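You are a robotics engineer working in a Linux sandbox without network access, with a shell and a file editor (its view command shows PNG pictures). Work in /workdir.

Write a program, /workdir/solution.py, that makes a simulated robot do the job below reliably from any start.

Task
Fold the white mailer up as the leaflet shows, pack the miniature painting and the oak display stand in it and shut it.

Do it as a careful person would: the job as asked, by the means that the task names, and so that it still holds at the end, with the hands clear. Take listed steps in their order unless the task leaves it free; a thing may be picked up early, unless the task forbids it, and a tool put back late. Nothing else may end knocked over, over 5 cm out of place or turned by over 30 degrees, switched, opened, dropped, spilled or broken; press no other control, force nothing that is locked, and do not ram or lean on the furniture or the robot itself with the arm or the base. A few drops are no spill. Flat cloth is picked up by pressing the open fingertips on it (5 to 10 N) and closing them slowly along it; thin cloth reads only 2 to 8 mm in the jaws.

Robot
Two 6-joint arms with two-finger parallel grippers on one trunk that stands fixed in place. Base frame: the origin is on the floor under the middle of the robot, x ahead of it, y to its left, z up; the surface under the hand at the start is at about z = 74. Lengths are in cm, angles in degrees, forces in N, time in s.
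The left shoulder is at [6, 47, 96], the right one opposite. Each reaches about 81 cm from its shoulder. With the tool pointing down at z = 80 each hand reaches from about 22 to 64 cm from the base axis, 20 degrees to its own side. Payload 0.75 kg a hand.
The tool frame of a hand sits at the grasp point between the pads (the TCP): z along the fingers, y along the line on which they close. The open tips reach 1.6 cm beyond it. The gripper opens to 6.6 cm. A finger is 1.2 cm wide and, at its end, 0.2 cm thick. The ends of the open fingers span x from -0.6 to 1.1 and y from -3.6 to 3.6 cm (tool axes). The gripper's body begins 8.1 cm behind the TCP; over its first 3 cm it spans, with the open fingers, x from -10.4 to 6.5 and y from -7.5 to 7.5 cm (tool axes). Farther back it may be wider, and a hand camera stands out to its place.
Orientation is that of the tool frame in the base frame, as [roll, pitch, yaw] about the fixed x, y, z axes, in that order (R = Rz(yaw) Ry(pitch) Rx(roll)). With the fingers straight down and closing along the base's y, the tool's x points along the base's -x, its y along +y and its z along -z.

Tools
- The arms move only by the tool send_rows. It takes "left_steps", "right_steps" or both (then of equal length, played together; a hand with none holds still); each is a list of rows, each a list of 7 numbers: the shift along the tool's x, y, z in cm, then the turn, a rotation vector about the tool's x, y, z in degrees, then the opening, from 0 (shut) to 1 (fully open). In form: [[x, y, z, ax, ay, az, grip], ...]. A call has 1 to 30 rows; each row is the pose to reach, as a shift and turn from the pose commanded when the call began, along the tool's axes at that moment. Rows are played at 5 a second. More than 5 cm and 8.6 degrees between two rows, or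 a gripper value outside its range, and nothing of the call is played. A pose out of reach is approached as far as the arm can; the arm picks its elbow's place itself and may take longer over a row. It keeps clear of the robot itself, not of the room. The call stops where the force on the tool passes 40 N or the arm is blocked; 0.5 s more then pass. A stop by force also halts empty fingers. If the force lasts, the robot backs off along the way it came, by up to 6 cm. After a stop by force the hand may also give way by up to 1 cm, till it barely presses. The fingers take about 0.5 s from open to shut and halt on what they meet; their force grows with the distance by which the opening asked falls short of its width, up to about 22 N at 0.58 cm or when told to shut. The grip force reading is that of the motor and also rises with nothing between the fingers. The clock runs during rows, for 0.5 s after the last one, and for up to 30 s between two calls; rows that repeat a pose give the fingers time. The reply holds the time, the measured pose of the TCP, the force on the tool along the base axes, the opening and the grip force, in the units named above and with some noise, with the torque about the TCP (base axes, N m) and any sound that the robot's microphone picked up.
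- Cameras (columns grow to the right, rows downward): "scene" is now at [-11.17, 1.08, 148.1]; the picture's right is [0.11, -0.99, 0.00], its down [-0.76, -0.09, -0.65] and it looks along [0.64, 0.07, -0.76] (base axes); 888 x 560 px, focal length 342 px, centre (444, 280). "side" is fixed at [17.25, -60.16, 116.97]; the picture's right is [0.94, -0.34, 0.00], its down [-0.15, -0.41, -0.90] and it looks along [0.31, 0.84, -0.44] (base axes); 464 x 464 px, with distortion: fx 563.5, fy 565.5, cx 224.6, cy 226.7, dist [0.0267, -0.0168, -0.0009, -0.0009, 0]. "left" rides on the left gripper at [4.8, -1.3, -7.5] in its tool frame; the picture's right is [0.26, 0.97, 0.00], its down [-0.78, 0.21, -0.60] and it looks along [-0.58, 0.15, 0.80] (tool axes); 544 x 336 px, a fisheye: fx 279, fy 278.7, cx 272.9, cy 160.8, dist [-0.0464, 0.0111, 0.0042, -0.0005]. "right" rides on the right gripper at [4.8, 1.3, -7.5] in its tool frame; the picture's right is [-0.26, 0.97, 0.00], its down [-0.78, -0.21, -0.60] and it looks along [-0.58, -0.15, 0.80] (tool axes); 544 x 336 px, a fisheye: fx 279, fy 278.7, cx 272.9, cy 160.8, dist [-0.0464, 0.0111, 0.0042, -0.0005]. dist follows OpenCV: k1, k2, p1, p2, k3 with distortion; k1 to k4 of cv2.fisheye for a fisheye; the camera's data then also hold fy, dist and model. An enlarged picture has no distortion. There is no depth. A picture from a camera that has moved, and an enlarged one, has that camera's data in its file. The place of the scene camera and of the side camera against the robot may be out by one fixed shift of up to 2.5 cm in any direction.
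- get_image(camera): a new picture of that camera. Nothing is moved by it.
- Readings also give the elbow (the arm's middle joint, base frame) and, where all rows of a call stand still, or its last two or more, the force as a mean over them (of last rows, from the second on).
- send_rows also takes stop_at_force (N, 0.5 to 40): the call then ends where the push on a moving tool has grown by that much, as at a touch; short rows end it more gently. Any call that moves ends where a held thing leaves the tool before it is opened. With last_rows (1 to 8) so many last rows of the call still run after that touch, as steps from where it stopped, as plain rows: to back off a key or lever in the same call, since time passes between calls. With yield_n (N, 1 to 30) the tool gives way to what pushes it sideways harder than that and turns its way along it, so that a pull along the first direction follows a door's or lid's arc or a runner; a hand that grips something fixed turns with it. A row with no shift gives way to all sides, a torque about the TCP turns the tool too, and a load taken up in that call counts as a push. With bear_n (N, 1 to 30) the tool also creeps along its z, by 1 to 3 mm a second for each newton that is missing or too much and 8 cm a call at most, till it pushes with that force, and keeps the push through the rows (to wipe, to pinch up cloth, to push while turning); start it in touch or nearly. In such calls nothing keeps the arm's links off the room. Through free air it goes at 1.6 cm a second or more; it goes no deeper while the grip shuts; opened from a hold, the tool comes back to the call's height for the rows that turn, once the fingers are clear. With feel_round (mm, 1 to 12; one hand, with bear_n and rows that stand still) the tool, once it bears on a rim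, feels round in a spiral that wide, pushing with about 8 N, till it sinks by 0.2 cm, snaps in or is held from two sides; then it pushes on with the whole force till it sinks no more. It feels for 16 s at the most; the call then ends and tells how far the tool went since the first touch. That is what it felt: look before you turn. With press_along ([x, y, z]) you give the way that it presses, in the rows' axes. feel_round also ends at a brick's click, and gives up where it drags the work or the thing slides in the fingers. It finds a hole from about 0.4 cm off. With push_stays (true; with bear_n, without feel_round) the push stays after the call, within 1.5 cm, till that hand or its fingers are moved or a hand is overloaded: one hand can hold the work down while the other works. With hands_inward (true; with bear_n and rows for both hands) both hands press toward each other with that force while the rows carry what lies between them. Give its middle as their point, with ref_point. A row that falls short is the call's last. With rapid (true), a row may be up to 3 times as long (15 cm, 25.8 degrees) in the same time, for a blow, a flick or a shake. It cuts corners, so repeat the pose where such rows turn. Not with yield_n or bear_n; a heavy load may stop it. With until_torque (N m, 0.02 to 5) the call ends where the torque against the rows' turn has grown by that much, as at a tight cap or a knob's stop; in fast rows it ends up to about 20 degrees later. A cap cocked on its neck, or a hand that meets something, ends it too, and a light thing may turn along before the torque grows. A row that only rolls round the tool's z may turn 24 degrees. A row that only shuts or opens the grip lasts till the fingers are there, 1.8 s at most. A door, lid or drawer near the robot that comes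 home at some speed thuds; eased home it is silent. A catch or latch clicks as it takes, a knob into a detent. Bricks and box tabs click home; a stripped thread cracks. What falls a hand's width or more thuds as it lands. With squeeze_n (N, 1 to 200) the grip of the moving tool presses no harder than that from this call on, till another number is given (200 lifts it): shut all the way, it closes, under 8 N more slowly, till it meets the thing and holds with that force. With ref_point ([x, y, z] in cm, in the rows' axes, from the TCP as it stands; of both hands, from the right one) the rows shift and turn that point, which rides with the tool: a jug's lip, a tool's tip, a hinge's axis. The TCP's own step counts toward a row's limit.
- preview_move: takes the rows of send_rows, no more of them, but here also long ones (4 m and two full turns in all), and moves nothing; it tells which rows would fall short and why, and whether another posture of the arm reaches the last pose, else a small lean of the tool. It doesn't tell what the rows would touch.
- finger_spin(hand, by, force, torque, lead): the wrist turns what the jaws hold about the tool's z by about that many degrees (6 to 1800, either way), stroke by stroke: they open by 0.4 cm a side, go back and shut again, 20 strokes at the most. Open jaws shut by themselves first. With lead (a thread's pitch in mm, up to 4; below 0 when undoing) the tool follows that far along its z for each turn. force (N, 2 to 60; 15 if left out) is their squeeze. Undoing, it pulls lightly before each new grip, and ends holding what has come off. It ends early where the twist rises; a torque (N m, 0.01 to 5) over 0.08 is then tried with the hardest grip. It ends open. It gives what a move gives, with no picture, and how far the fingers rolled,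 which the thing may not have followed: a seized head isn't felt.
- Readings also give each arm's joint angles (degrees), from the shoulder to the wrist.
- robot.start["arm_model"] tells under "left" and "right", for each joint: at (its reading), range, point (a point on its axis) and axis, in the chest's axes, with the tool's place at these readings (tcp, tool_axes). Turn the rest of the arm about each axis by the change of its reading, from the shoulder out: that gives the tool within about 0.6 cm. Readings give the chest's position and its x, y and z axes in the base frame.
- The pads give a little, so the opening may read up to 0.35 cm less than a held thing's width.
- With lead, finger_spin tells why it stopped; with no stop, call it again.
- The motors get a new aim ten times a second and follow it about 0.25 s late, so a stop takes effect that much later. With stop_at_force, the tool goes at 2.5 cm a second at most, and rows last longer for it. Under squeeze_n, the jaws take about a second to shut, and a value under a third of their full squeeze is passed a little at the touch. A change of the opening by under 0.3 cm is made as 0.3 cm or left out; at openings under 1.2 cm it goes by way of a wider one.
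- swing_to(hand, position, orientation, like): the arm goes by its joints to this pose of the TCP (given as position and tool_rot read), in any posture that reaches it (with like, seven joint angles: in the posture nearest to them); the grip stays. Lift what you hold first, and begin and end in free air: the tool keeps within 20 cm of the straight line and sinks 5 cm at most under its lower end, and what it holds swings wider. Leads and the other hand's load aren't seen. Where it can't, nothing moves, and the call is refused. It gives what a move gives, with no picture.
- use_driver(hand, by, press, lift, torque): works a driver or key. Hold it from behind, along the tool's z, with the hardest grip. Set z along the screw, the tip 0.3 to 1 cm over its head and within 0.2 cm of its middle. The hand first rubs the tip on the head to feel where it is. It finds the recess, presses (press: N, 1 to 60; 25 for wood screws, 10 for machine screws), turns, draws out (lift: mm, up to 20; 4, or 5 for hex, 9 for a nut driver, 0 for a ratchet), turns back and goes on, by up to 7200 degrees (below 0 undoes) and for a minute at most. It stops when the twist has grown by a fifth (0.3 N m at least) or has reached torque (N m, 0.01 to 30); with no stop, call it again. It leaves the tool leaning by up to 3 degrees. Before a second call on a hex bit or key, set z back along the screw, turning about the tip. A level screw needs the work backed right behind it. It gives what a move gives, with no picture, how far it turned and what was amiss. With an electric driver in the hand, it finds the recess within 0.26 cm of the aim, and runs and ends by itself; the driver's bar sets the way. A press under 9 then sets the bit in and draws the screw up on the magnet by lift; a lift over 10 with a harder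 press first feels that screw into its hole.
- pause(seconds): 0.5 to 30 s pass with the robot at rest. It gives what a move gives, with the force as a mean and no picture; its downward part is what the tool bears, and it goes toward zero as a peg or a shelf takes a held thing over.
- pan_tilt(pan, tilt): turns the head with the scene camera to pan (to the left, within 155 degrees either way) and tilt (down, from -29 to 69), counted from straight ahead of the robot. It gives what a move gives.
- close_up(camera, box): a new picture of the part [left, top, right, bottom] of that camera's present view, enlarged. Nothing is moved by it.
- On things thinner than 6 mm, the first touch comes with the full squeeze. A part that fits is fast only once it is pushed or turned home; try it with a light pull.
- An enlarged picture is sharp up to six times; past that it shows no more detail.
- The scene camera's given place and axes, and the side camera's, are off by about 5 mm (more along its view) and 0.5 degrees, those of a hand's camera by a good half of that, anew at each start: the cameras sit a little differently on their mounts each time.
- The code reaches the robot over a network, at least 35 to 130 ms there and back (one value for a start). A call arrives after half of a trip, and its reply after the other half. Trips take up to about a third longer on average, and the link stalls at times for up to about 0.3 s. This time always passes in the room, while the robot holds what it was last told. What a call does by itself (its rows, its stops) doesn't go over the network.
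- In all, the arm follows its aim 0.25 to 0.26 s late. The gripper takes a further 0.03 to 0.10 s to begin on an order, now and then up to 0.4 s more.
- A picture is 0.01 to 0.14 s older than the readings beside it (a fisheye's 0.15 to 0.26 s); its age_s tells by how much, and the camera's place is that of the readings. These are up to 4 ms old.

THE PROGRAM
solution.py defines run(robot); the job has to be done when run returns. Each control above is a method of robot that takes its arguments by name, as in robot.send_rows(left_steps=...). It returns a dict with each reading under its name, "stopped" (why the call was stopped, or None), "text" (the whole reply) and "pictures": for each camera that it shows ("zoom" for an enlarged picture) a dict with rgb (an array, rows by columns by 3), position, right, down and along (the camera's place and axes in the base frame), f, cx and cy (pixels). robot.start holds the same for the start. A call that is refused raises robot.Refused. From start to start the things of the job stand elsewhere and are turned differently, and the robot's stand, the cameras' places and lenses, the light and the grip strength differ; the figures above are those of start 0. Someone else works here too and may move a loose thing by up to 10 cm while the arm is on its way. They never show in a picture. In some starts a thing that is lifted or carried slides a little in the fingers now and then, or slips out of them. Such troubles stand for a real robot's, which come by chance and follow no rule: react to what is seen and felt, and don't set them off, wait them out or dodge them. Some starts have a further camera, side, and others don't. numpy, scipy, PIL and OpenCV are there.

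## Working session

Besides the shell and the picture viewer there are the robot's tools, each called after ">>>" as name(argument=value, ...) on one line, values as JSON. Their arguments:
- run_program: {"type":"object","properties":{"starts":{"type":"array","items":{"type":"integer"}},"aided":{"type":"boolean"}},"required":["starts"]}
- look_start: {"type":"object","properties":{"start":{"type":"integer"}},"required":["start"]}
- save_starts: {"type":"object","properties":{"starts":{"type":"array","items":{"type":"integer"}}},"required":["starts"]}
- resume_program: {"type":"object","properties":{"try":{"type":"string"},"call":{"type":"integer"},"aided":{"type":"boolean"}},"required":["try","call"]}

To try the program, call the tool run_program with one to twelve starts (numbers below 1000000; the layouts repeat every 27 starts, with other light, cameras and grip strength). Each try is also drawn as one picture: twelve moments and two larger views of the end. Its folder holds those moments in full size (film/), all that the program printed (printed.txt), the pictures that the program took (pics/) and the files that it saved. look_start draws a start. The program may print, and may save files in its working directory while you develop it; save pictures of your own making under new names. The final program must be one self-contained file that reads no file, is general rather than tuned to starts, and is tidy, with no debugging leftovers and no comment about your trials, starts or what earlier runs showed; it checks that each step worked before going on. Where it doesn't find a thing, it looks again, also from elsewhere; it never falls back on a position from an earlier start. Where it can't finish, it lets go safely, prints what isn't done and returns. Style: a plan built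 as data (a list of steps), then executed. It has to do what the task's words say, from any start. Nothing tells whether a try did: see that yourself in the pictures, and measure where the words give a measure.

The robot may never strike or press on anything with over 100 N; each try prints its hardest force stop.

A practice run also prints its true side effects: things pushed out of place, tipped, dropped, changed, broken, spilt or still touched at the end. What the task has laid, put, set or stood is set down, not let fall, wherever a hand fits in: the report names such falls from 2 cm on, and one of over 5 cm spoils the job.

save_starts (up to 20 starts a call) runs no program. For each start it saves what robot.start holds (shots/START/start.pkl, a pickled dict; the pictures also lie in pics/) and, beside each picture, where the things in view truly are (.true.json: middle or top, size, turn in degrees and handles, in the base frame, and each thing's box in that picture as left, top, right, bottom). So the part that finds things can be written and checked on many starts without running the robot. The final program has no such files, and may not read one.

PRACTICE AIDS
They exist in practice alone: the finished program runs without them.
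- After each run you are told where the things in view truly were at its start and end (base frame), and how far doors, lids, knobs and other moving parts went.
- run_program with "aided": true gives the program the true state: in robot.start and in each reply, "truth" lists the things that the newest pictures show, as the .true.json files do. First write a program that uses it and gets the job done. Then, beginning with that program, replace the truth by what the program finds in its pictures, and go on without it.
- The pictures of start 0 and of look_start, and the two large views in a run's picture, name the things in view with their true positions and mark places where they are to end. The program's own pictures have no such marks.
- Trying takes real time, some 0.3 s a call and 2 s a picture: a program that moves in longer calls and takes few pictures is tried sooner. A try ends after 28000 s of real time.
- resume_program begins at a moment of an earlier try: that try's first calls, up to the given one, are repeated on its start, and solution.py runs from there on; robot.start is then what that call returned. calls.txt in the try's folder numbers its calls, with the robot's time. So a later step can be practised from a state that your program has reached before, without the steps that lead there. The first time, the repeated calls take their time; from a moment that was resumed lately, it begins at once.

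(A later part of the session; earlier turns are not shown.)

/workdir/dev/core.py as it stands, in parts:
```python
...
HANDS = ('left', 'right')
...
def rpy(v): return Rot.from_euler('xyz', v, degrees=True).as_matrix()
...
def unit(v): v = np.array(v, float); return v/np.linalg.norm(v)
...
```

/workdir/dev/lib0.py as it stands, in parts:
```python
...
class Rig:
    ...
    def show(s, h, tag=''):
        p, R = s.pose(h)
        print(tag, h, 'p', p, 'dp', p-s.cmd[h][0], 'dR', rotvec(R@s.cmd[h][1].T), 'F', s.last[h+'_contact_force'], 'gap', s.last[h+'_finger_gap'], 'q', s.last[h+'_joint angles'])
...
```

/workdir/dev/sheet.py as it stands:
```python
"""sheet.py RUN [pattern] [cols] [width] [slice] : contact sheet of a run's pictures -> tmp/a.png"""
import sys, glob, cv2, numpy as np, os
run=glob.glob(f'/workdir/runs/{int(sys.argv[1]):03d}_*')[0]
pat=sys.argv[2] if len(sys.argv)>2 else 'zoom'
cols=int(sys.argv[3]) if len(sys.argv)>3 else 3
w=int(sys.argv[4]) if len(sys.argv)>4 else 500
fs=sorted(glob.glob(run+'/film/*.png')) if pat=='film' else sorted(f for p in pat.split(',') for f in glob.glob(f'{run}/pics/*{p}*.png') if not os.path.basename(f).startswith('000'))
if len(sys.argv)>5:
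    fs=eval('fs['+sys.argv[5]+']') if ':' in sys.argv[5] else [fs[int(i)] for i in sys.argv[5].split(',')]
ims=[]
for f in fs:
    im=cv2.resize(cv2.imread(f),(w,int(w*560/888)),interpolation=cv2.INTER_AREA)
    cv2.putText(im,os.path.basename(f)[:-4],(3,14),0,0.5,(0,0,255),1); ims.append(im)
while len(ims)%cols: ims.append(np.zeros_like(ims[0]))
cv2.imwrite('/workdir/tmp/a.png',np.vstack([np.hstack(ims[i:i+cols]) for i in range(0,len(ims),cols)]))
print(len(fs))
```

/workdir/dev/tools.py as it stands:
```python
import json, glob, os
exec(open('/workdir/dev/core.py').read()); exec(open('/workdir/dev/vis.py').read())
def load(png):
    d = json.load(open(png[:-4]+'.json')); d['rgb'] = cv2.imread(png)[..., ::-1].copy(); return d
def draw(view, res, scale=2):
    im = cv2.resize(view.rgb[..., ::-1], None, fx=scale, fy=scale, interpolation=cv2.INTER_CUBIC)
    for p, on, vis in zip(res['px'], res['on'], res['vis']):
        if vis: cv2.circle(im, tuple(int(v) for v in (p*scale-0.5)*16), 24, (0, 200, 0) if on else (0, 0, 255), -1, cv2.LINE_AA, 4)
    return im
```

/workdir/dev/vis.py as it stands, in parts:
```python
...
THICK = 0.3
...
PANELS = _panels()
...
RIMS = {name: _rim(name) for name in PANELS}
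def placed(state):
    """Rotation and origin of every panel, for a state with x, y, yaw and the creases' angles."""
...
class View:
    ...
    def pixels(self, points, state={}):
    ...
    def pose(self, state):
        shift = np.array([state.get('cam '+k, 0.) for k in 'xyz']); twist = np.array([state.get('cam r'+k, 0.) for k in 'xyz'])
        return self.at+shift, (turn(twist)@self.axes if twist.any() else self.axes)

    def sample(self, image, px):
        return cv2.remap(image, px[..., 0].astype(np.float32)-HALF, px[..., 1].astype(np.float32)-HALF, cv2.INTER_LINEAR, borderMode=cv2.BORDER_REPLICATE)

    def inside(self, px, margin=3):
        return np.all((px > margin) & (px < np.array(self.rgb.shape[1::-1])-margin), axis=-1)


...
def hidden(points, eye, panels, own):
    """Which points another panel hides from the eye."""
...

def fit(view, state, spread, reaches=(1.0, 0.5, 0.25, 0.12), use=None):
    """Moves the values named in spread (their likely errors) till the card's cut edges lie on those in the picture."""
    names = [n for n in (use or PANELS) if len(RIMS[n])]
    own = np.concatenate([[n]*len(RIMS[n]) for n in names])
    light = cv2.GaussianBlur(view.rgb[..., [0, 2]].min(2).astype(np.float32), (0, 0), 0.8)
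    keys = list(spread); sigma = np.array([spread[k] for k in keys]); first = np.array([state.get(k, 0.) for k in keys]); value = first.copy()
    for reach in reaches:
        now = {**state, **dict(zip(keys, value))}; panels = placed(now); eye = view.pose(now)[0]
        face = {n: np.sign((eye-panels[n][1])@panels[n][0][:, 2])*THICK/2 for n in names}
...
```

View /workdir/start0/pics/000_scene.png

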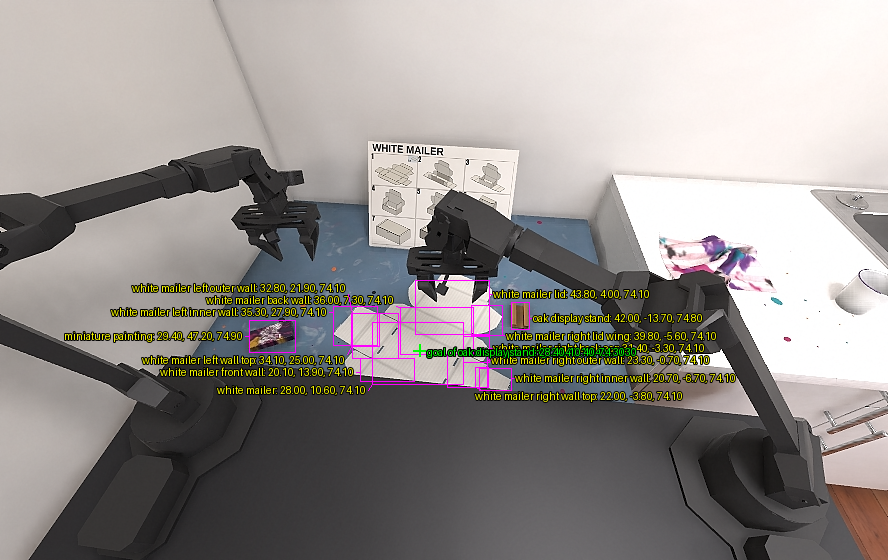

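```bash
cd /workdir; ls runs/005_start0 runs/005_start0/pics runs/019_start4/pics pics tmp | head -120; cat runs/019_start4/printed.txt; cat dev/e5.py; cat runs/020_start4/printed.txt
```

```text
pics:

runs/005_start0:
calls.txt
film
film.png
grip.pkl
pics
printed.txt
solution.py

runs/005_start0/pics:
000_left.json
000_left.png
000_right.json
000_right.png
000_scene.json
000_scene.png
000_side.json
000_side.png
005_zoom.json
005_zoom.png
007_zoom.json
007_zoom.png
008_zoom.json
008_zoom.png
009_left.json
009_left.png
012_zoom.json
012_zoom.png
013_zoom.json
013_zoom.png
014_left.json
014_left.png
016_zoom.json
016_zoom.png
019_zoom.json
019_zoom.png
020_zoom.json
020_zoom.png
021_left.json
021_left.png
023_zoom.json
023_zoom.png
024_zoom.json
024_zoom.png
025_left.json
025_left.png
028_zoom.json
028_zoom.png
030_zoom.json
030_zoom.png
031_zoom.json
031_zoom.png
032_left.json
032_left.png
035_zoom.json
035_zoom.png
036_zoom.json
036_zoom.png
037_left.json
037_left.png
039_zoom.json
039_zoom.png
042_zoom.json
042_zoom.png
043_zoom.json
043_zoom.png
044_left.json
044_left.png
046_zoom.json
046_zoom.png
047_zoom.json
047_zoom.png
048_left.json
048_left.png

runs/019_start4/pics:
000_left.json
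000_left.png
000_right.json
000_right.png
000_scene.json
000_scene.png
000_side.json
000_side.png
003_scene.json
003_scene.png
015_left.json
015_left.png
020_left.json
020_left.png
025_left.json
025_left.png
029_left.json
029_left.png
030_zoom.json
030_zoom.png
033_zoom.json
033_zoom.png

tmp:
a.png
b.png
cal.pkl
kp.py
m0.png
m1.png
m2.png
mont.py
rect.png
rect.py
sv.py
t1.py
t2.py
t3.py
t4.py
t5.py
down A [ -5.11 -11.64   0.04] B [-5.09 -5.05  0.32] roll 2.4 6.59 0.0 [-3.0, 3.7, 16.3] box 36.2,12.9,-126 
press A [ -5.12 -11.62   0.03] B [-5.1  -5.03  0.31] roll 2.4 6.59 0.8 [-9.9, 11.9, 29.9] box 36.2,12.9,-126 
pre A [ -5.12 -11.62   0.02] B [-5.11 -5.05  0.3 ] roll 2.4 6.57 10.2 [-13.2, 12.6, 33.7] box 36.2,12.9,-126 
pre2 A [ -4.97 -10.75   0.07] B [-4.96 -4.48  0.31] roll 2.2 6.27 3.3 [-13.7, 13.1, 23.3] box 36.8,12.3,-126 
close A [ -4.95 -10.6    0.1 ] B [-4.96 -4.36  0.32] roll 2.0 6.24 9.7 [-11.0, 9.9, 23.7] box 36.9,12.2,-126 
-1.5 A [ -4.97 -10.59   0.2 ] B [-4.98 -4.35  0.32] roll 1.1 6.24 9.8 [-14.1, 13.8, 27.1] box 36.9,12.2,-126 f=1
-3 A [ -4.96 -10.6    0.37] B [-4.97 -4.36  0.33] roll -0.4 6.24 9.0 [-12.7, 13.4, 26.7] box 36.9,12.2,-126 f=3
-6 A [ -5.   -10.58   0.67] B [-5.02 -4.36  0.31] roll -3.3 6.23 9.4 [-11.7, 11.7, 24.8] box 36.9,12.2,-126 f=6
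-9 A [ -5.03 -10.54   1.  ] B [-5.07 -4.36  0.32] roll -6.3 6.22 9.1 [-11.1, 11.3, 22.9] box 36.9,12.2,-126 f=9
-12 A [ -5.02 -10.47   1.34] B [-5.07 -4.33  0.34] roll -9.3 6.22 8.3 [-10.4, 11.2, 22.7] box 36.9,12.2,-126 f=13
-16 A [ -5.09 -10.33   1.8 ] B [-5.15 -4.33  0.35] roll -13.6 6.17 7.4 [-12.2, 11.3, 25.3] box 36.9,12.2,-126 f=17
-22 A [ -5.11 -10.12   2.41] B [-5.18 -4.32  0.37] roll -19.4 6.15 9.9 [-9.5, 9.9, 21.6] box 36.9,12.2,-126 f=24
-30 A [-5.15 -9.76  3.05] B [-5.15 -4.83  0.39] roll -28.4 5.6 10.2 [-10.9, 9.9, 22.0] box 36.9,12.2,-126 f=30
-45 A [-5.12 -8.85  4.25] B [-5.16 -4.74  0.44] roll -42.8 5.6 9.9 [-6.3, 7.4, 18.4] box 36.9,12.2,-126 f=45
open A [-5.18 -9.28  4.76] B [-5.17 -4.72  0.39] roll -43.8 6.31 0.0 [-11.1, 11.8, 21.7] box 36.9,12.2,-126 f=18
up A [-5.15 -9.95  9.05] B [-5.13 -5.36  4.32] roll -45.8 6.59 0.1 [10.8, -10.7, -8.0] box 36.7,12.7,-124 tilt9 Rout=2 f=18
box 36.6,12.7,-123 tilt9 Rout=2 f=18
box 36.6,12.7,-123 tilt9 Rout=2 f=18
def run(robot):
    g = Rig(robot)
    try: body(robot, g)
    finally: pickle.dump(g.trace, open('trace.pkl', 'wb'))
def body(robot, g):
    scene = robot.start['pictures']['scene']
    C, B = true_box(robot.start)
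    h = 'left'
    def tcp(tip, R, off=0.): return C+B@np.array(tip, float)-R@np.array([0.25, off, 1.6])
    def tipof(off=0.):
        p, R = g.pose(h); return B.T@(p+R@np.array([0.25, off, 1.6])-C)
    def RL(deg, yaw=0): return B@rot('x', deg)@rot('z', yaw)@frame([0, 0, -1], x=[1, 0, 0])
    def roll(): z = B.T@g.pose(h)[1][:, 2]; return np.degrees(np.arctan2(z[1], -z[2]))
    sg = (1 if (B.T@RL(0))[1, 1] < 0 else -1)     # sign of tool y of the outer finger A
    X = -5
    def rep(tag):
        w = g.last['left_finger_gap']/2*sg
        print(tag, 'A', tipof(w)[1:], 'B', tipof(-w)[1:], 'roll %.1f' % roll(), g.last['left_finger_gap'], g.last['left_gripper_force'], 'Fz', g.last['left_contact_force'][2], 'M', (B.T@g.last['left_torque'])[0].round(2), brief(g.last))
    def at(a, YB, z, gap, gr, yaw=0, **o):
        R = RL(a, yaw); g.go(left=[(tcp([X, YB, z], R, -gap/2*sg), R, gr/6.6)], **o)
    g.swing('right', np.array([30, -15, 98.]), DOWN)
    R = RL(3); g.swing(h, tcp([X, -8, 5], R), R); robot.get_image(camera='scene')
    YB = -5.3
    at(2, YB, 1.2, 6.6, 6.6, 8, free=True); g.settle(h)
    at(2, YB, -0.1, 6.6, 6.6, 8, step=0.3); rep('down')
    at(0, YB, -1.3, 6.6, 6.6, 8, lead=0); rep('press')
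    at(0, YB, -1.5, 6.2, 4.6, 8, lead=0, hold=1, squeeze_n=10); rep('close')
    for a in (-2, -15, -30, -45, -55):
        at(a, YB, -1.6, 6.2, 4.6, 8, lead=0, spin=3); rep(a)
    at(-55, YB, -1.0, 6.6, 6.6, 8, lead=0, hold=1); rep('open')
    at(0, YB, -1.0, 6.6, 6.6, 0, lead=0); rep('back'); robot.get_image(camera=h)
    at(0, YB, -1.3, 5.6, 4.0, 0, lead=0, hold=1, squeeze_n=7); rep('close')
    for a in (-15, -30, -45, -55):
        at(a, YB, -1.4, 5.4, 4.0, 0, lead=0, spin=3); rep(a)
    robot.get_image(camera=h)
    at(-55, YB, -0.8, 6.6, 6.6, 0, lead=0, hold=1); rep('open')
    at(0, YB, -0.3, 6.6, 6.6, 0, lead=0); rep('back')
    at(0, YB, 2, 6.6, 6.6, 0); rep('up')
    robot.get_image(camera='scene'); C, B = true_box(g.last)
    def pinch(phi, gr, r=1.5, dz=-0.1, **o):
        R = RL(90-phi); g.go(left=[(tcp([X, -5.65-r*cosd(phi), 0.15+dz+r*sind(phi)], R), R, gr/6.6)], **o); rep(f'pinch {phi} {gr}')
    pinch(65, 4); pinch(65, 0, hold=1, squeeze_n=200); robot.get_image(camera=h)
    for p in (80, 95, 110, 125): pinch(p, 0)
    robot.get_image(camera=h)
    for p in (110, 95): pinch(p, 0)
    pinch(95, 4, hold=1); print(brief(robot.pause(seconds=10)))
    pinch(95, 0, hold=1)
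    for p in (110, 125, 135, 105): pinch(p, 0)
    pinch(105, 4, hold=1); print(brief(robot.pause(seconds=20)))
    for p in (80, 95, 110, 125): pinch(p, 6.6, r=8)
    zoom(robot, C+B@[-5, -9, 2], 16, scene)
down A [-11.57   0.05] B [-5.12  0.32] roll 2.4 6.52 0.0 Fz 18.5 M -0.19 box 36.4,12.8,-126 
press A [-11.12   0.07] B [-4.72  0.31] roll 2.1 6.47 0.1 Fz 22.3 M 0.96 box 36.6,12.5,-126 
close A [-10.61   0.1 ] B [-4.42  0.33] roll 2.1 6.26 8.3 Fz 28.0 M 0.8 box 37.0,12.2,-125 
-2 A [-10.55   0.26] B [-4.36  0.34] roll 0.7 6.26 8.3 Fz 28.0 M 1.1 box 37.0,12.2,-125 f=2
-15 A [-9.9   1.56] B [-4.35  0.36] roll -12.2 5.74 0.0 Fz 22.7 M 0.74 box 37.0,12.1,-125 
-30 A [-8.94  2.45] B [-4.93  0.39] roll -27.2 4.56 0.1 Fz 13.8 M 0.69 box 36.5,12.3,-125 
-45 A [-8.35  3.49] B [-5.1   0.45] roll -43.1 4.49 0.1 Fz 14.4 M 0.56 box 36.3,12.4,-125 
-55 A [-7.88  4.03] B [-5.23  0.47] roll -53.5 4.48 0.0 Fz 14.2 M 0.47 box 36.1,12.5,-126 
open A [-8.65  5.56] B [-5.07  0.46] roll -55.0 6.29 0.0 Fz 11.9 M -0.21 box 36.2,12.4,-126 
back A [-10.82   0.12] B [-4.39  0.31] roll 1.7 6.43 0.2 Fz 22.0 M 0.34 box 36.6,12.0,-127 
close A [-10.36   0.1 ] B [-4.27  0.32] roll 2.1 6.09 5.0 Fz 24.5 M 1.01 box 36.7,11.9,-127 
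-15 A [-10.05   1.68] B [-4.18  0.34] roll -12.8 6.02 6.5 Fz 23.8 M 1.1 box 36.8,11.8,-127 f=16
-30 A [-9.42  3.16] B [-4.15  0.39] roll -27.7 5.95 5.2 Fz 20.0 M 0.95 box 36.8,11.8,-127 f=31
-45 A [-8.25  3.31] B [-5.23  0.43] roll -43.6 4.17 0.0 Fz 12.5 M 0.06 box 36.3,12.2,-127 f=13
-55 A [-7.62  3.61] B [-5.3   0.44] roll -53.8 3.93 0.0 Fz 13.4 M 0.46 box 36.3,12.3,-126 f=13
open A [-8.71  5.61] B [-5.01  0.41] roll -54.5 6.38 0.1 Fz 10.0 M -0.19 box 36.5,12.1,-127 f=13
back A [-11.33   0.27] B [-4.81  0.31] roll 0.4 6.52 0.1 Fz 8.3 M 0.05 box 36.7,12.0,-127 f=13
up A [-11.58   2.14] B [-4.99  2.2 ] roll 0.6 6.59 0.0 Fz -9.6 M 0.4 box 36.6,12.2,-127 f=13
pinch 65 4 A [-8.54  0.6 ] B [-4.62  2.29] roll 23.3 4.27 0.1 Fz 3.1 M -0.23 box 38.5,10.5,-129 f=12
pinch 65 0 A [-6.98  1.22] B [-6.28  1.52] roll 23.3 0.76 26.4 Fz 5.6 M 0.21 box 39.8,9.6,-129 f=15
  ! ['stopped in row 3 (left hand): the held thing left the tool; the commanded pose is now the measured one']
pinch 80 0 A [-5.96  1.53] B [-5.96  1.53] roll 9.0 0.0 20.4 Fz -0.7 M 0.15 box 40.9,8.7,-129 f=12
pinch 95 0 A [-5.1   2.09] B [-5.1   2.09] roll -3.8 0.0 20.3 Fz 2.6 M 0.27 box 40.9,8.7,-129 f=12
pinch 110 0 A [-4.86  1.97] B [-4.86  1.97] roll -18.9 0.0 20.7 Fz 3.5 M 0.32 box 40.9,8.7,-129 f=12
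pinch 125 0 A [-4.43  1.92] B [-4.43  1.92] roll -34.0 0.0 20.3 Fz 3.6 M 0.35 box 40.9,8.7,-129 f=12
pinch 110 0 A [-4.76  1.96] B [-4.76  1.96] roll -19.5 0.0 20.6 Fz -5.9 M -0.31 box 40.9,8.8,-129 f=11
pinch 95 0 A [-5.09  2.13] B [-5.09  2.13] roll -4.3 0.0 20.3 Fz -5.3 M -0.31 box 40.9,8.8,-129 f=11
pinch 95 4 A [-7.25  2.04] B [-3.26  1.75] roll -4.1 4.0 0.0 Fz 5.0 M -0.38 box 40.9,8.8,-129 f=11
box 40.9,8.8,-129 f=11
pinch 95 0 A [-5.15  1.88] B [-5.15  1.88] roll -4.1 0.0 19.9 Fz 1.5 M 0.38 box 40.9,8.8,-129 f=11
pinch 110 0 A [-4.66  1.97] B [-4.66  1.97] roll -18.9 0.0 20.7 Fz 2.9 M 0.39 box 40.9,8.8,-129 f=11
pinch 125 0 A [-4.5   1.84] B [-4.5   1.84] roll -33.8 0.0 20.8 Fz 3.8 M 0.33 box 40.9,8.8,-129 f=11
pinch 135 0 A [-4.35  1.68] B [-4.35  1.68] roll -44.1 0.0 20.0 Fz 5.5 M 0.3 box 40.9,8.8,-129 f=11
pinch 105 0 A [-4.95  1.94] B [-4.95  1.94] roll -14.5 0.0 20.3 Fz -6.2 M -0.3 box 40.8,9.0,-128 f=11
pinch 105 4 A [-6.94  2.43] B [-3.06  1.43] roll -14.4 4.0 0.0 Fz 3.6 M -0.42 box 40.8,9.0,-128 f=11
box 40.8,9.0,-128 f=11
pinch 80 6.6 A [-9.81  7.91] B [-3.35  9.19] roll 11.2 6.59 0.1 Fz -4.9 M -0.36 box 40.8,9.0,-128 f=11
pinch 95 6.6 A [-7.89  8.83] B [-1.31  8.4 ] roll -3.8 6.59 0.0 Fz 0.5 M 0.25 box 40.8,9.0,-128 f=11
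pinch 110 6.6 A [-5.71  9.25] B [0.53 7.14] roll -18.7 6.59 0.1 Fz 1.5 M 0.31 box 40.8,9.0,-128 f=11
pinch 125 6.6 A [-3.53  9.22] B [1.94 5.56] roll -33.8 6.59 0.1 Fz 1.3 M 0.28 box 40.8,9.0,-128 f=11
```

```bash
cd /workdir; python3 dev/sheet.py 5 zoom 4 400; cp tmp/a.png tmp/b.png; python3 dev/sheet.py 19 left,zoom 3 520; ls runs/004_start0/pics runs/003_start3/pics
```

```text
20
6
runs/003_start3/pics:
000_left.json
000_left.png
000_right.json
000_right.png
000_scene.json
000_scene.png
000_side.json
000_side.png
002_scene.json
002_scene.png
003_zoom.json
003_zoom.png
004_zoom.json
004_zoom.png
005_zoom.json
005_zoom.png
006_zoom.json
006_zoom.png
007_zoom.json
007_zoom.png
008_zoom.json
008_zoom.png
009_zoom.json
009_zoom.png
010_zoom.json
010_zoom.png
011_zoom.json
011_zoom.png
012_zoom.json
012_zoom.png
013_zoom.json
013_zoom.png
014_zoom.json
014_zoom.png
015_zoom.json
015_zoom.png
016_zoom.json
016_zoom.png

runs/004_start0/pics:
000_left.json
000_left.png
000_right.json
000_right.png
000_scene.json
000_scene.png
000_side.json
000_side.png
005_zoom.json
005_zoom.png
006_right.json
006_right.png
009_zoom.json
009_zoom.png
010_right.json
010_right.png
012_zoom.json
012_zoom.png
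015_zoom.json
015_zoom.png
017_zoom.json
017_zoom.png
019_zoom.json
019_zoom.png
022_zoom.json
022_zoom.png
024_zoom.json
024_zoom.png
026_zoom.json
026_zoom.png
029_zoom.json
029_zoom.png
031_zoom.json
031_zoom.png
033_zoom.json
033_zoom.png
035_zoom.json
035_zoom.png
037_zoom.json
037_zoom.png
```

View /workdir/tmp/a.png

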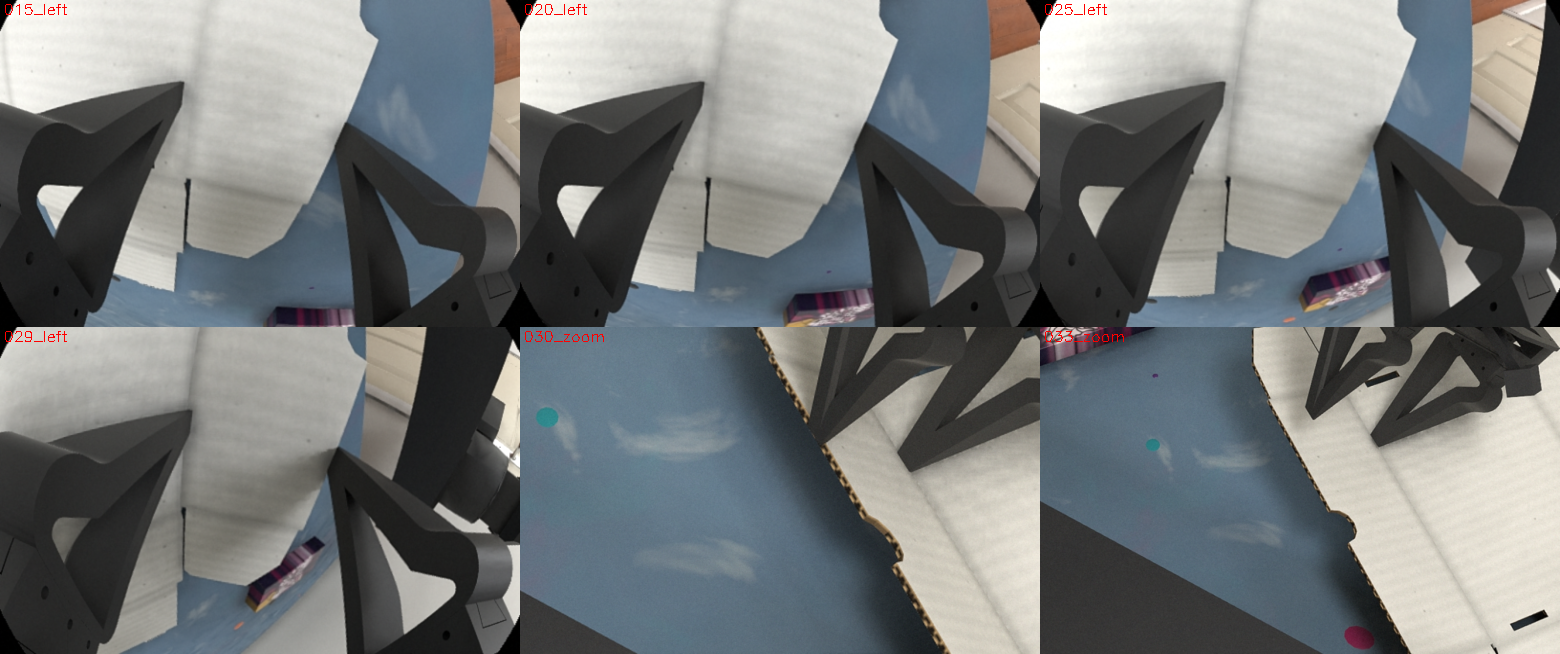

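```bash
cd /workdir; python3 dev/sheet.py 3 zoom 4 400; python3 - <<'E'
import cv2
for n in ('003','004'): print(cv2.imread(f'/workdir/runs/003_start3/pics/{n}_zoom.png').shape)
E
```

```text
14
(560, 888, 3)
(560, 888, 3)
```

View /workdir/tmp/a.png

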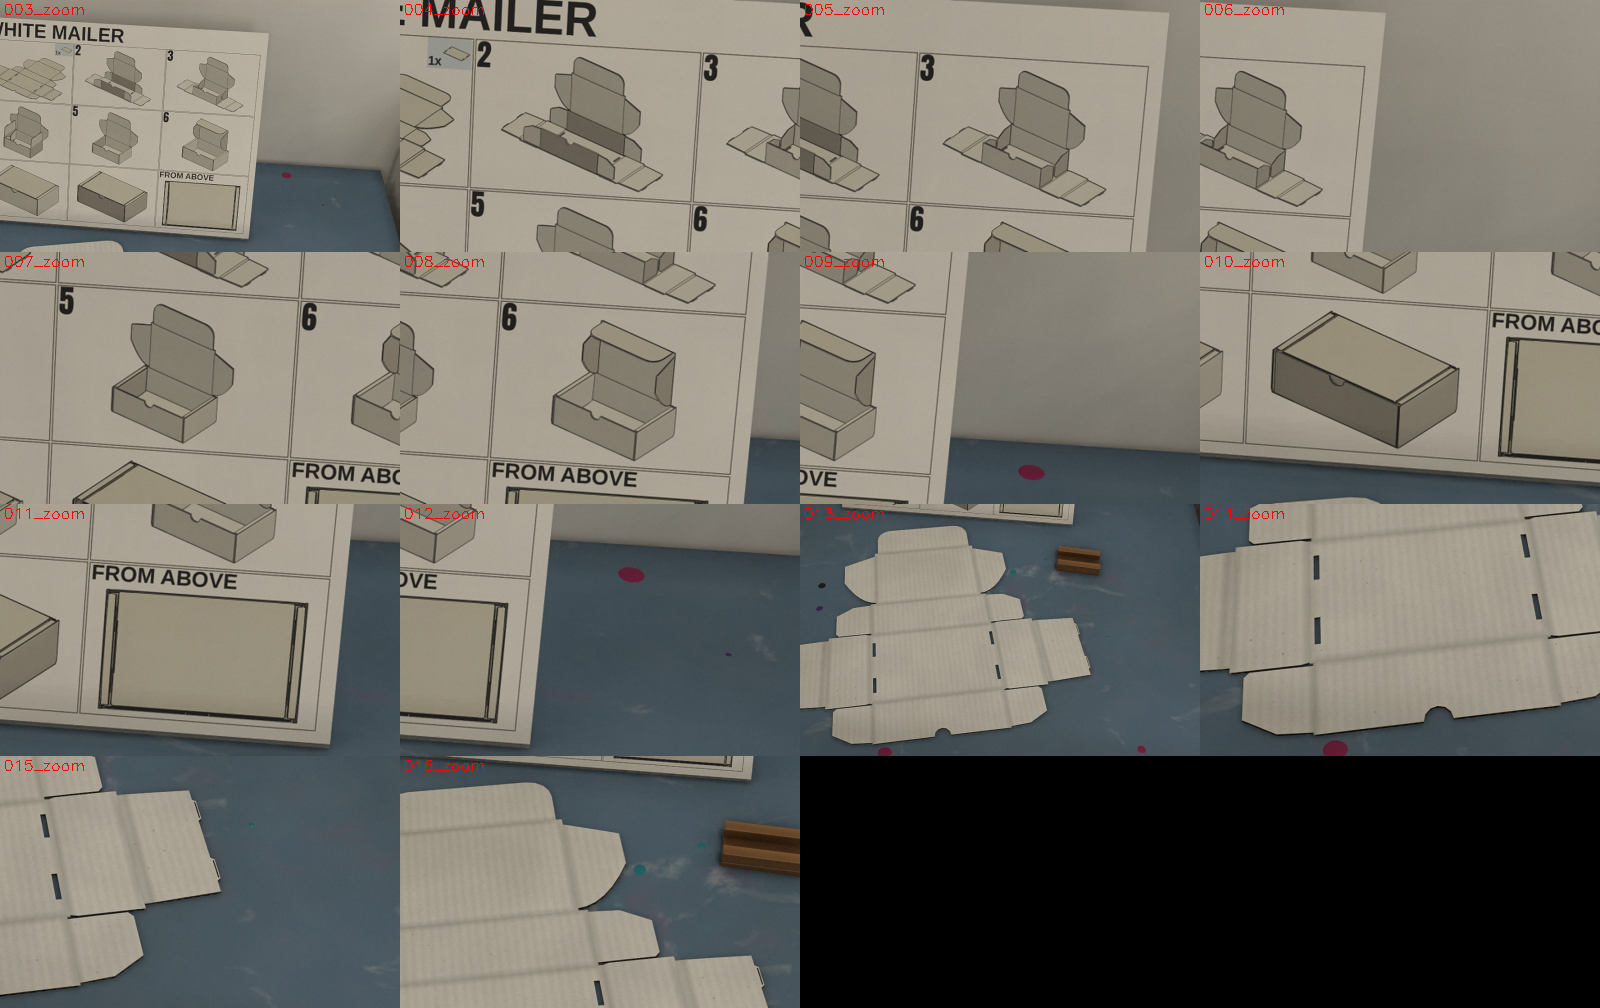

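```bash
cd /workdir
cat > tmp/t6.py <<'E'
exec(open('/workdir/dev/tools.py').read())
ims=[]
for s,h in ((4,'left'),(7,'left'),(4,'right'),(7,'right')):
    d=load(f'/workdir/shots/{s}/pics/000_{h}.png') if os.path.exists(f'/workdir/shots/{s}/pics/000_{h}.png') else None
    im=cv2.resize(d['rgb'][40:260,100:450,::-1],None,fx=2.2,fy=2.2,interpolation=cv2.INTER_CUBIC)
    ims.append(im)
cv2.imwrite('/workdir/tmp/a.png',np.vstack([np.hstack(ims[:2]),np.hstack(ims[2:])]))
E
ls shots/4 shots/4/pics; python3 tmp/t6.py
```

```text
shots/4:
pics
start.pkl

shots/4/pics:
000_left.json
000_left.png
000_left.true.json
000_right.json
000_right.png
000_right.true.json
000_scene.json
000_scene.png
000_scene.true.json
000_side.json
000_side.png
000_side.true.json
```

View /workdir/tmp/a.png

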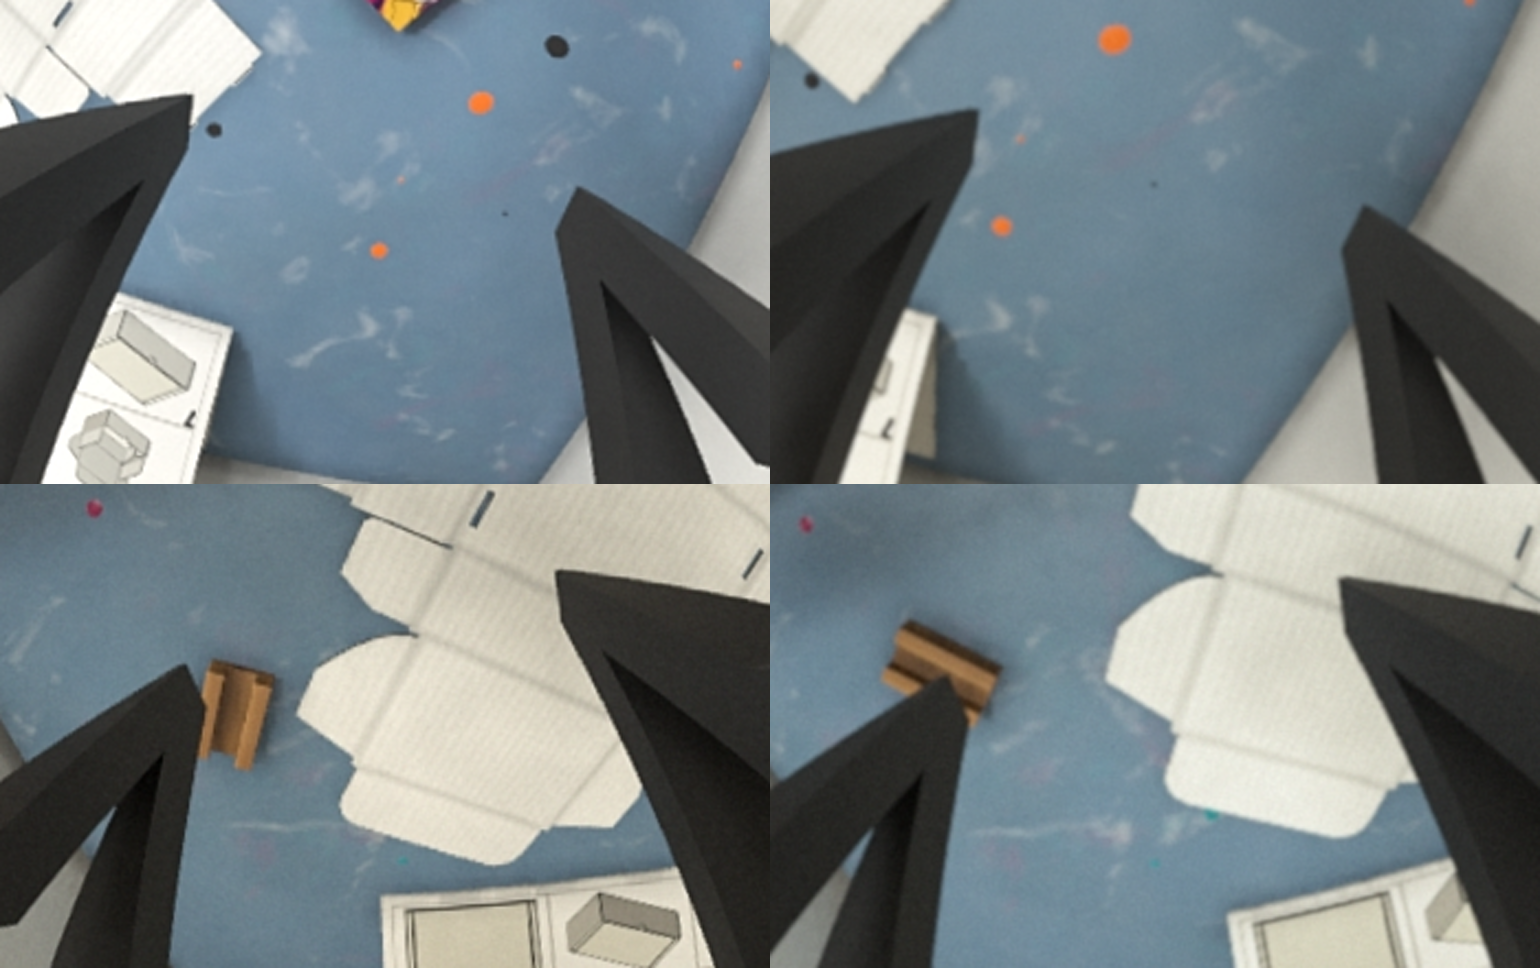

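```bash
cd /workdir; python3 - <<'E'
s=open('dev/vis.py').read()
i=s.index('def fit(view')
s=s[:i]+'''def snap(view, light, edges, state, spread, reaches, floor):
    """Moves the values named in spread (their likely errors) till a shape's edges lie on those in the picture.

    edges(state, sight) gives points on the edges, the way out of the shape and along the edge at each, and, if sight
    is set, which of them show. The shape is lighter than floor in the picture light, and its surround darker."""
    keys = list(spread); sigma = np.array([spread[k] for k in keys]); first = np.array([state.get(k, 0.) for k in keys]); value = first.copy()

    def at(values):
        return {**state, **dict(zip(keys, values))}

    def seen(values):
        return view.pixels(edges(at(values), False)[0], at(values))
    for reach in reaches:
        now = at(value); points, out, along, shown = edges(now, True); px = seen(value)
        tangent = view.pixels(points+0.1*along, now)-px; normal = tangent[:, ::-1]*[1, -1]; normal /= np.linalg.norm(normal, axis=1, keepdims=True)+1e-9
        widen = np.sum((view.pixels(points+0.1*out, now)-px)*normal, 1)/0.1; normal *= np.sign(widen)[:, None]
        scale = view.f[0]/np.linalg.norm(points-view.pose(now)[0], axis=1)
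        steps = np.linspace(-1, 1, 41)*np.maximum(reach*scale, 3)[:, None]
        line = px[:, None]+steps[..., None]*normal[:, None]
        gap = np.maximum(1.2, 0.03*scale)[:, None, None]*normal[:, None]
        before = sum(view.sample(light, line-gap+k*tangent[:, None]) for k in (-1.5, 0, 1.5))/3
        after = sum(view.sample(light, line+gap+k*tangent[:, None]) for k in (-1.5, 0, 1.5))/3
        drop = (before-after)/(before+20)*(before > floor)
        best = np.argmax(drop*(1-0.3*np.linspace(-1, 1, 41)**2), 1); rows = np.arange(len(px))
        weight = np.clip(drop-0.7*drop[rows, best][:, None], 0, None)*(np.abs(np.arange(41)-best[:, None]) <= 6)+1e-12
        shown = shown & view.inside(px) & (np.abs(widen) > 0.12*scale)
        good = shown & (drop[rows, best] > 0.12) & (best > 0) & (best < 40)
        target = px+((weight*steps).sum(1)/weight.sum(1))[:, None]*normal

        def misses(values):
            return (np.sum((seen(values)-target)*normal, 1)/scale)[good]
        miss = misses(value); step = np.zeros(len(keys))
        slope = np.column_stack([(misses(value+d)-miss)/0.01 for d in np.diag(sigma*0.01)])
        for tol in reach*np.array([0.5, 0.3, 0.2, 0.2, 0.2]):
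            w = 1/(1+((miss+slope@step)/tol)**2)**2/(3*tol)**2
            firmness = slope.T@(slope*w[:, None])+np.eye(len(keys))
            step = -np.linalg.solve(firmness, slope.T@(w*miss)+(value-first)/sigma)
        value = value+step*sigma
    on = np.zeros(len(px), bool); on[good] = np.abs(misses(value)) < 0.08
    return dict(state=at(value), error=dict(zip(keys, sigma*np.sqrt(np.diag(np.linalg.inv(firmness))))), px=seen(value), on=on, vis=shown)


def fit(view, state, spread, reaches=(1.0, 0.5, 0.25, 0.12), use=None):
    """Lays the mailer's cut edges on those in the picture."""
    names = [n for n in (use or PANELS) if len(RIMS[n])]
    own = np.concatenate([[n]*len(RIMS[n]) for n in names]); face = {}

    def edges(now, sight):
        panels = placed(now); eye = view.pose(now)[0]
        if sight:
            face.update({n: np.sign((eye-panels[n][1])@panels[n][0][:, 2])*THICK/2 for n in names})
        points = np.concatenate([RIMS[n][:, :2]@panels[n][0].T[:2]+face[n]*panels[n][0][:, 2]+panels[n][1] for n in names])
        if not sight:
            return (points,)
        out = np.concatenate([RIMS[n][:, 2:]@panels[n][0].T[:2] for n in names])
        along = np.concatenate([RIMS[n][:, :1:-1]*[1, -1]@panels[n][0].T[:2] for n in names])
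        return points, out, along, ~hidden(points, eye, panels, own)
    light = cv2.GaussianBlur(view.rgb[..., [0, 2]].min(2).astype(np.float32), (0, 0), 0.8)
    result = snap(view, light, edges, state, spread, reaches, 70)
    result.update(found={n: int(result['on'][own == n].sum()) for n in names}, shown={n: int(result['vis'][own == n].sum()) for n in names})
    return result


FINGER = dict(near=0.8, far=-0.3, end=1.6, thick=0.1, flank=0.41, recess=0.08, ridge=0.19, back=0.47)


def fit_fingers(view, tcp, R, gap, spread={}):
    """How far the hand camera sits from its given place, in base axes, by the outline of the fingertips."""
    def edges(now, sight):
        points, out, along = [], [], []
        for s in (-1, 1):
            near = np.array([now['near'], s*gap/2, now['end']]); far = np.array([now['far'], s*gap/2, now['end']])
            for a, b, way, n in ((near+0.2*(far-near), far+0.2*(near-far), [0, 0, 1], 8),
                                 (far+0.3*np.array([-now['flank'], s*now['recess'], -1]), far+2.2*np.array([-now['flank'], s*now['recess'], -1]), [-1, -s, 0], 12),
                                 (near+[0, s*now['thick'], 0]+0.3*np.array([now['ridge'], s*now['back'], -1]), near+[0, s*now['thick'], 0]+2.2*np.array([now['ridge'], s*now['back'], -1]), [1, s, 0], 12)):
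                points += list(np.linspace(a, b, n)); out += [unit(way)]*n; along += [unit(b-a)]*n
        return np.array(points)@R.T+tcp, np.array(out)@R.T, np.array(along)@R.T, True
    dark = 255-cv2.GaussianBlur(np.minimum(view.rgb.max(2), 125).astype(np.float32), (0, 0), 0.8)*2
    return snap(view, dark, edges, dict(FINGER), spread or {'cam '+k: 0.3 for k in 'xyz'}, (0.7, 0.5, 0.25, 0.12, 0.08), 80)
'''
open('dev/vis.py','w').write(s)
E
cat > tmp/t7.py <<'E'
exec(open('/workdir/dev/tools.py').read())
data=[]
for s in range(27):
    if s==14: continue
    st=pickle.load(open(f'/workdir/shots/{s}/start.pkl','rb'))
    for h in HANDS: data.append((s,h,View(st['pictures'][h]),np.array(st[h+'_position']),rpy(st[h+'_tool_rot']),st[h+'_finger_gap']))
for it in range(5):
    sh=[];par=[];on=[]
    for s,h,v,p,R,gap in data:
        r=fit_fingers(v,p,R,gap,{**{'cam '+k:0.3 for k in 'xyz'},'far':0.1,'thick':0.1,'flank':0.1,'back':0.1})
        sh.append(R.T@[r['state']['cam '+k] for k in 'xyz']); par.append([r['state'][k] for k in ('far','thick','flank','back')]); on.append(r['on'].mean())
    sh=np.array(sh);par=np.array(par)
    print(it,'L',sh[::2].mean(0),sh[::2].std(0),'R',sh[1::2].mean(0),sh[1::2].std(0),np.median(par,0),par.std(0),np.mean(on),np.min(on))
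    for k,v in zip(('far','thick','flank','back'),np.median(par,0)): FINGER[k]=v
    m=sh.mean(0); FINGER['near']-=m[0]; FINGER['far']-=m[0]; FINGER['end']-=m[2]
print(FINGER)
ims=[]
for s,h,v,p,R,gap in data:
    r=fit_fingers(v,p,R,gap)
    if r['on'].mean()<0.85: print(s,h,r['on'].mean())
    if s in (4,7): ims.append(draw(v,r,2)[80:520,200:900])
cv2.imwrite('/workdir/tmp/a.png',np.vstack([np.hstack(ims[:2]),np.hstack(ims[2:])]))
E
python3 tmp/t7.py
```

```text
0 L [-0.07  0.01 -0.05] [0.15 0.17 0.13] R [-0.05  0.16  0.02] [0.16 0.16 0.14] [-0.26  0.09  0.34  0.47] [0.03 0.01 0.03 0.01] 0.8692908653846154 0.203125
1 L [-0.    0.03 -0.07] [0.18 0.16 0.16] R [-0.    0.16  0.07] [0.18 0.17 0.2 ] [-0.19  0.09  0.32  0.47] [0.03 0.01 0.01 0.01] 0.9161658653846154 0.203125
2 L [-0.    0.03 -0.07] [0.18 0.16 0.17] R [-0.01  0.16  0.05] [0.21 0.17 0.21] [-0.18  0.08  0.32  0.47] [0.02 0.01 0.01 0.02] 0.9368990384615384 0.296875
3 L [-0.01  0.03 -0.06] [0.2  0.16 0.18] R [-0.01  0.16  0.06] [0.21 0.17 0.22] [-0.17  0.08  0.32  0.47] [0.02 0.01 0.01 0.01] 0.9543269230769231 0.46875
4 L [-0.02  0.03 -0.07] [0.18 0.17 0.18] R [0.   0.16 0.06] [0.21 0.17 0.22] [-0.16  0.07  0.32  0.47] [0.02 0.01 0.01 0.01] 0.9402043269230769 0.265625
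{'near': np.float64(0.8824179492678575), 'far': np.float64(-0.15140095035029486), 'end': np.float64(1.6384097969111766), 'thick': np.float64(0.07381635273893544), 'flank': np.float64(0.32174566178100905), 'recess': 0.08, 'ridge': 0.19, 'back': np.float64(0.46943538969114096)}
0 right 0.640625
3 left 0.265625
8 left 0.59375
11 left 0.640625
15 right 0.6875
16 right 0.6875
19 left 0.3125
20 left 0.34375
20 right 0.6875
```

```bash
cd /workdir; python3 - <<'E'
s=open('dev/vis.py').read()
i=s.index("    return snap(view, dark, edges")
s=s[:i]+'''    shape = np.array(edges(FINGER, True)[:2]); inner, outer = shape[0]-0.12*shape[1], shape[0]+0.12*shape[1]
    grid = np.stack(np.meshgrid(*[np.arange(-0.7, 0.71, 0.07)]*3), -1).reshape(-1, 1, 3)
    contrast = np.minimum(view.sample(dark, view.pixels(inner-grid))-view.sample(dark, view.pixels(outer-grid)), 60).mean(1)
    guess = dict(zip(('cam x', 'cam y', 'cam z'), grid[np.argmax(contrast), 0]))
    return snap(view, dark, edges, {**FINGER, **guess}, spread or dict.fromkeys(guess, 0.3), (0.25, 0.12, 0.08), 80)
'''
s=s.replace("FINGER = dict(near=0.8, far=-0.3, end=1.6, thick=0.1, flank=0.41,","FINGER = dict(near=0.87, far=-0.17, end=1.62, thick=0.08, flank=0.32,")
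open('dev/vis.py','w').write(s)
E
sed -i 's/range(5)/range(3)/' tmp/t7.py; time python3 tmp/t7.py
```

```text
0 L [ 0.01  0.02 -0.14] [0.24 0.19 0.27] R [0.01 0.17 0.02] [0.22 0.18 0.29] [-0.17  0.08  0.32  0.47] [0.01 0.01 0.01 0.02] 0.9957932692307693 0.890625
1 L [ 0.    0.02 -0.08] [0.24 0.19 0.27] R [-0.    0.17  0.08] [0.22 0.18 0.3 ] [-0.18  0.07  0.32  0.47] [0.01 0.01 0.01 0.02] 0.9954927884615384 0.890625
2 L [ 0.    0.02 -0.08] [0.24 0.19 0.27] R [-0.    0.17  0.08] [0.22 0.18 0.3 ] [-0.18  0.07  0.32  0.47] [0.01 0.01 0.01 0.01] 0.9954927884615384 0.890625
{'near': np.float64(0.858875595542005), 'far': np.float64(-0.18081289227859476), 'end': np.float64(1.6782041860450883), 'thick': np.float64(0.07034186211699968), 'flank': np.float64(0.3234871744958644), 'recess': 0.08, 'ridge': 0.19, 'back': np.float64(0.469467596056514)}
real	0m28.355s
user	0m25.415s
sys	0m3.640s
```

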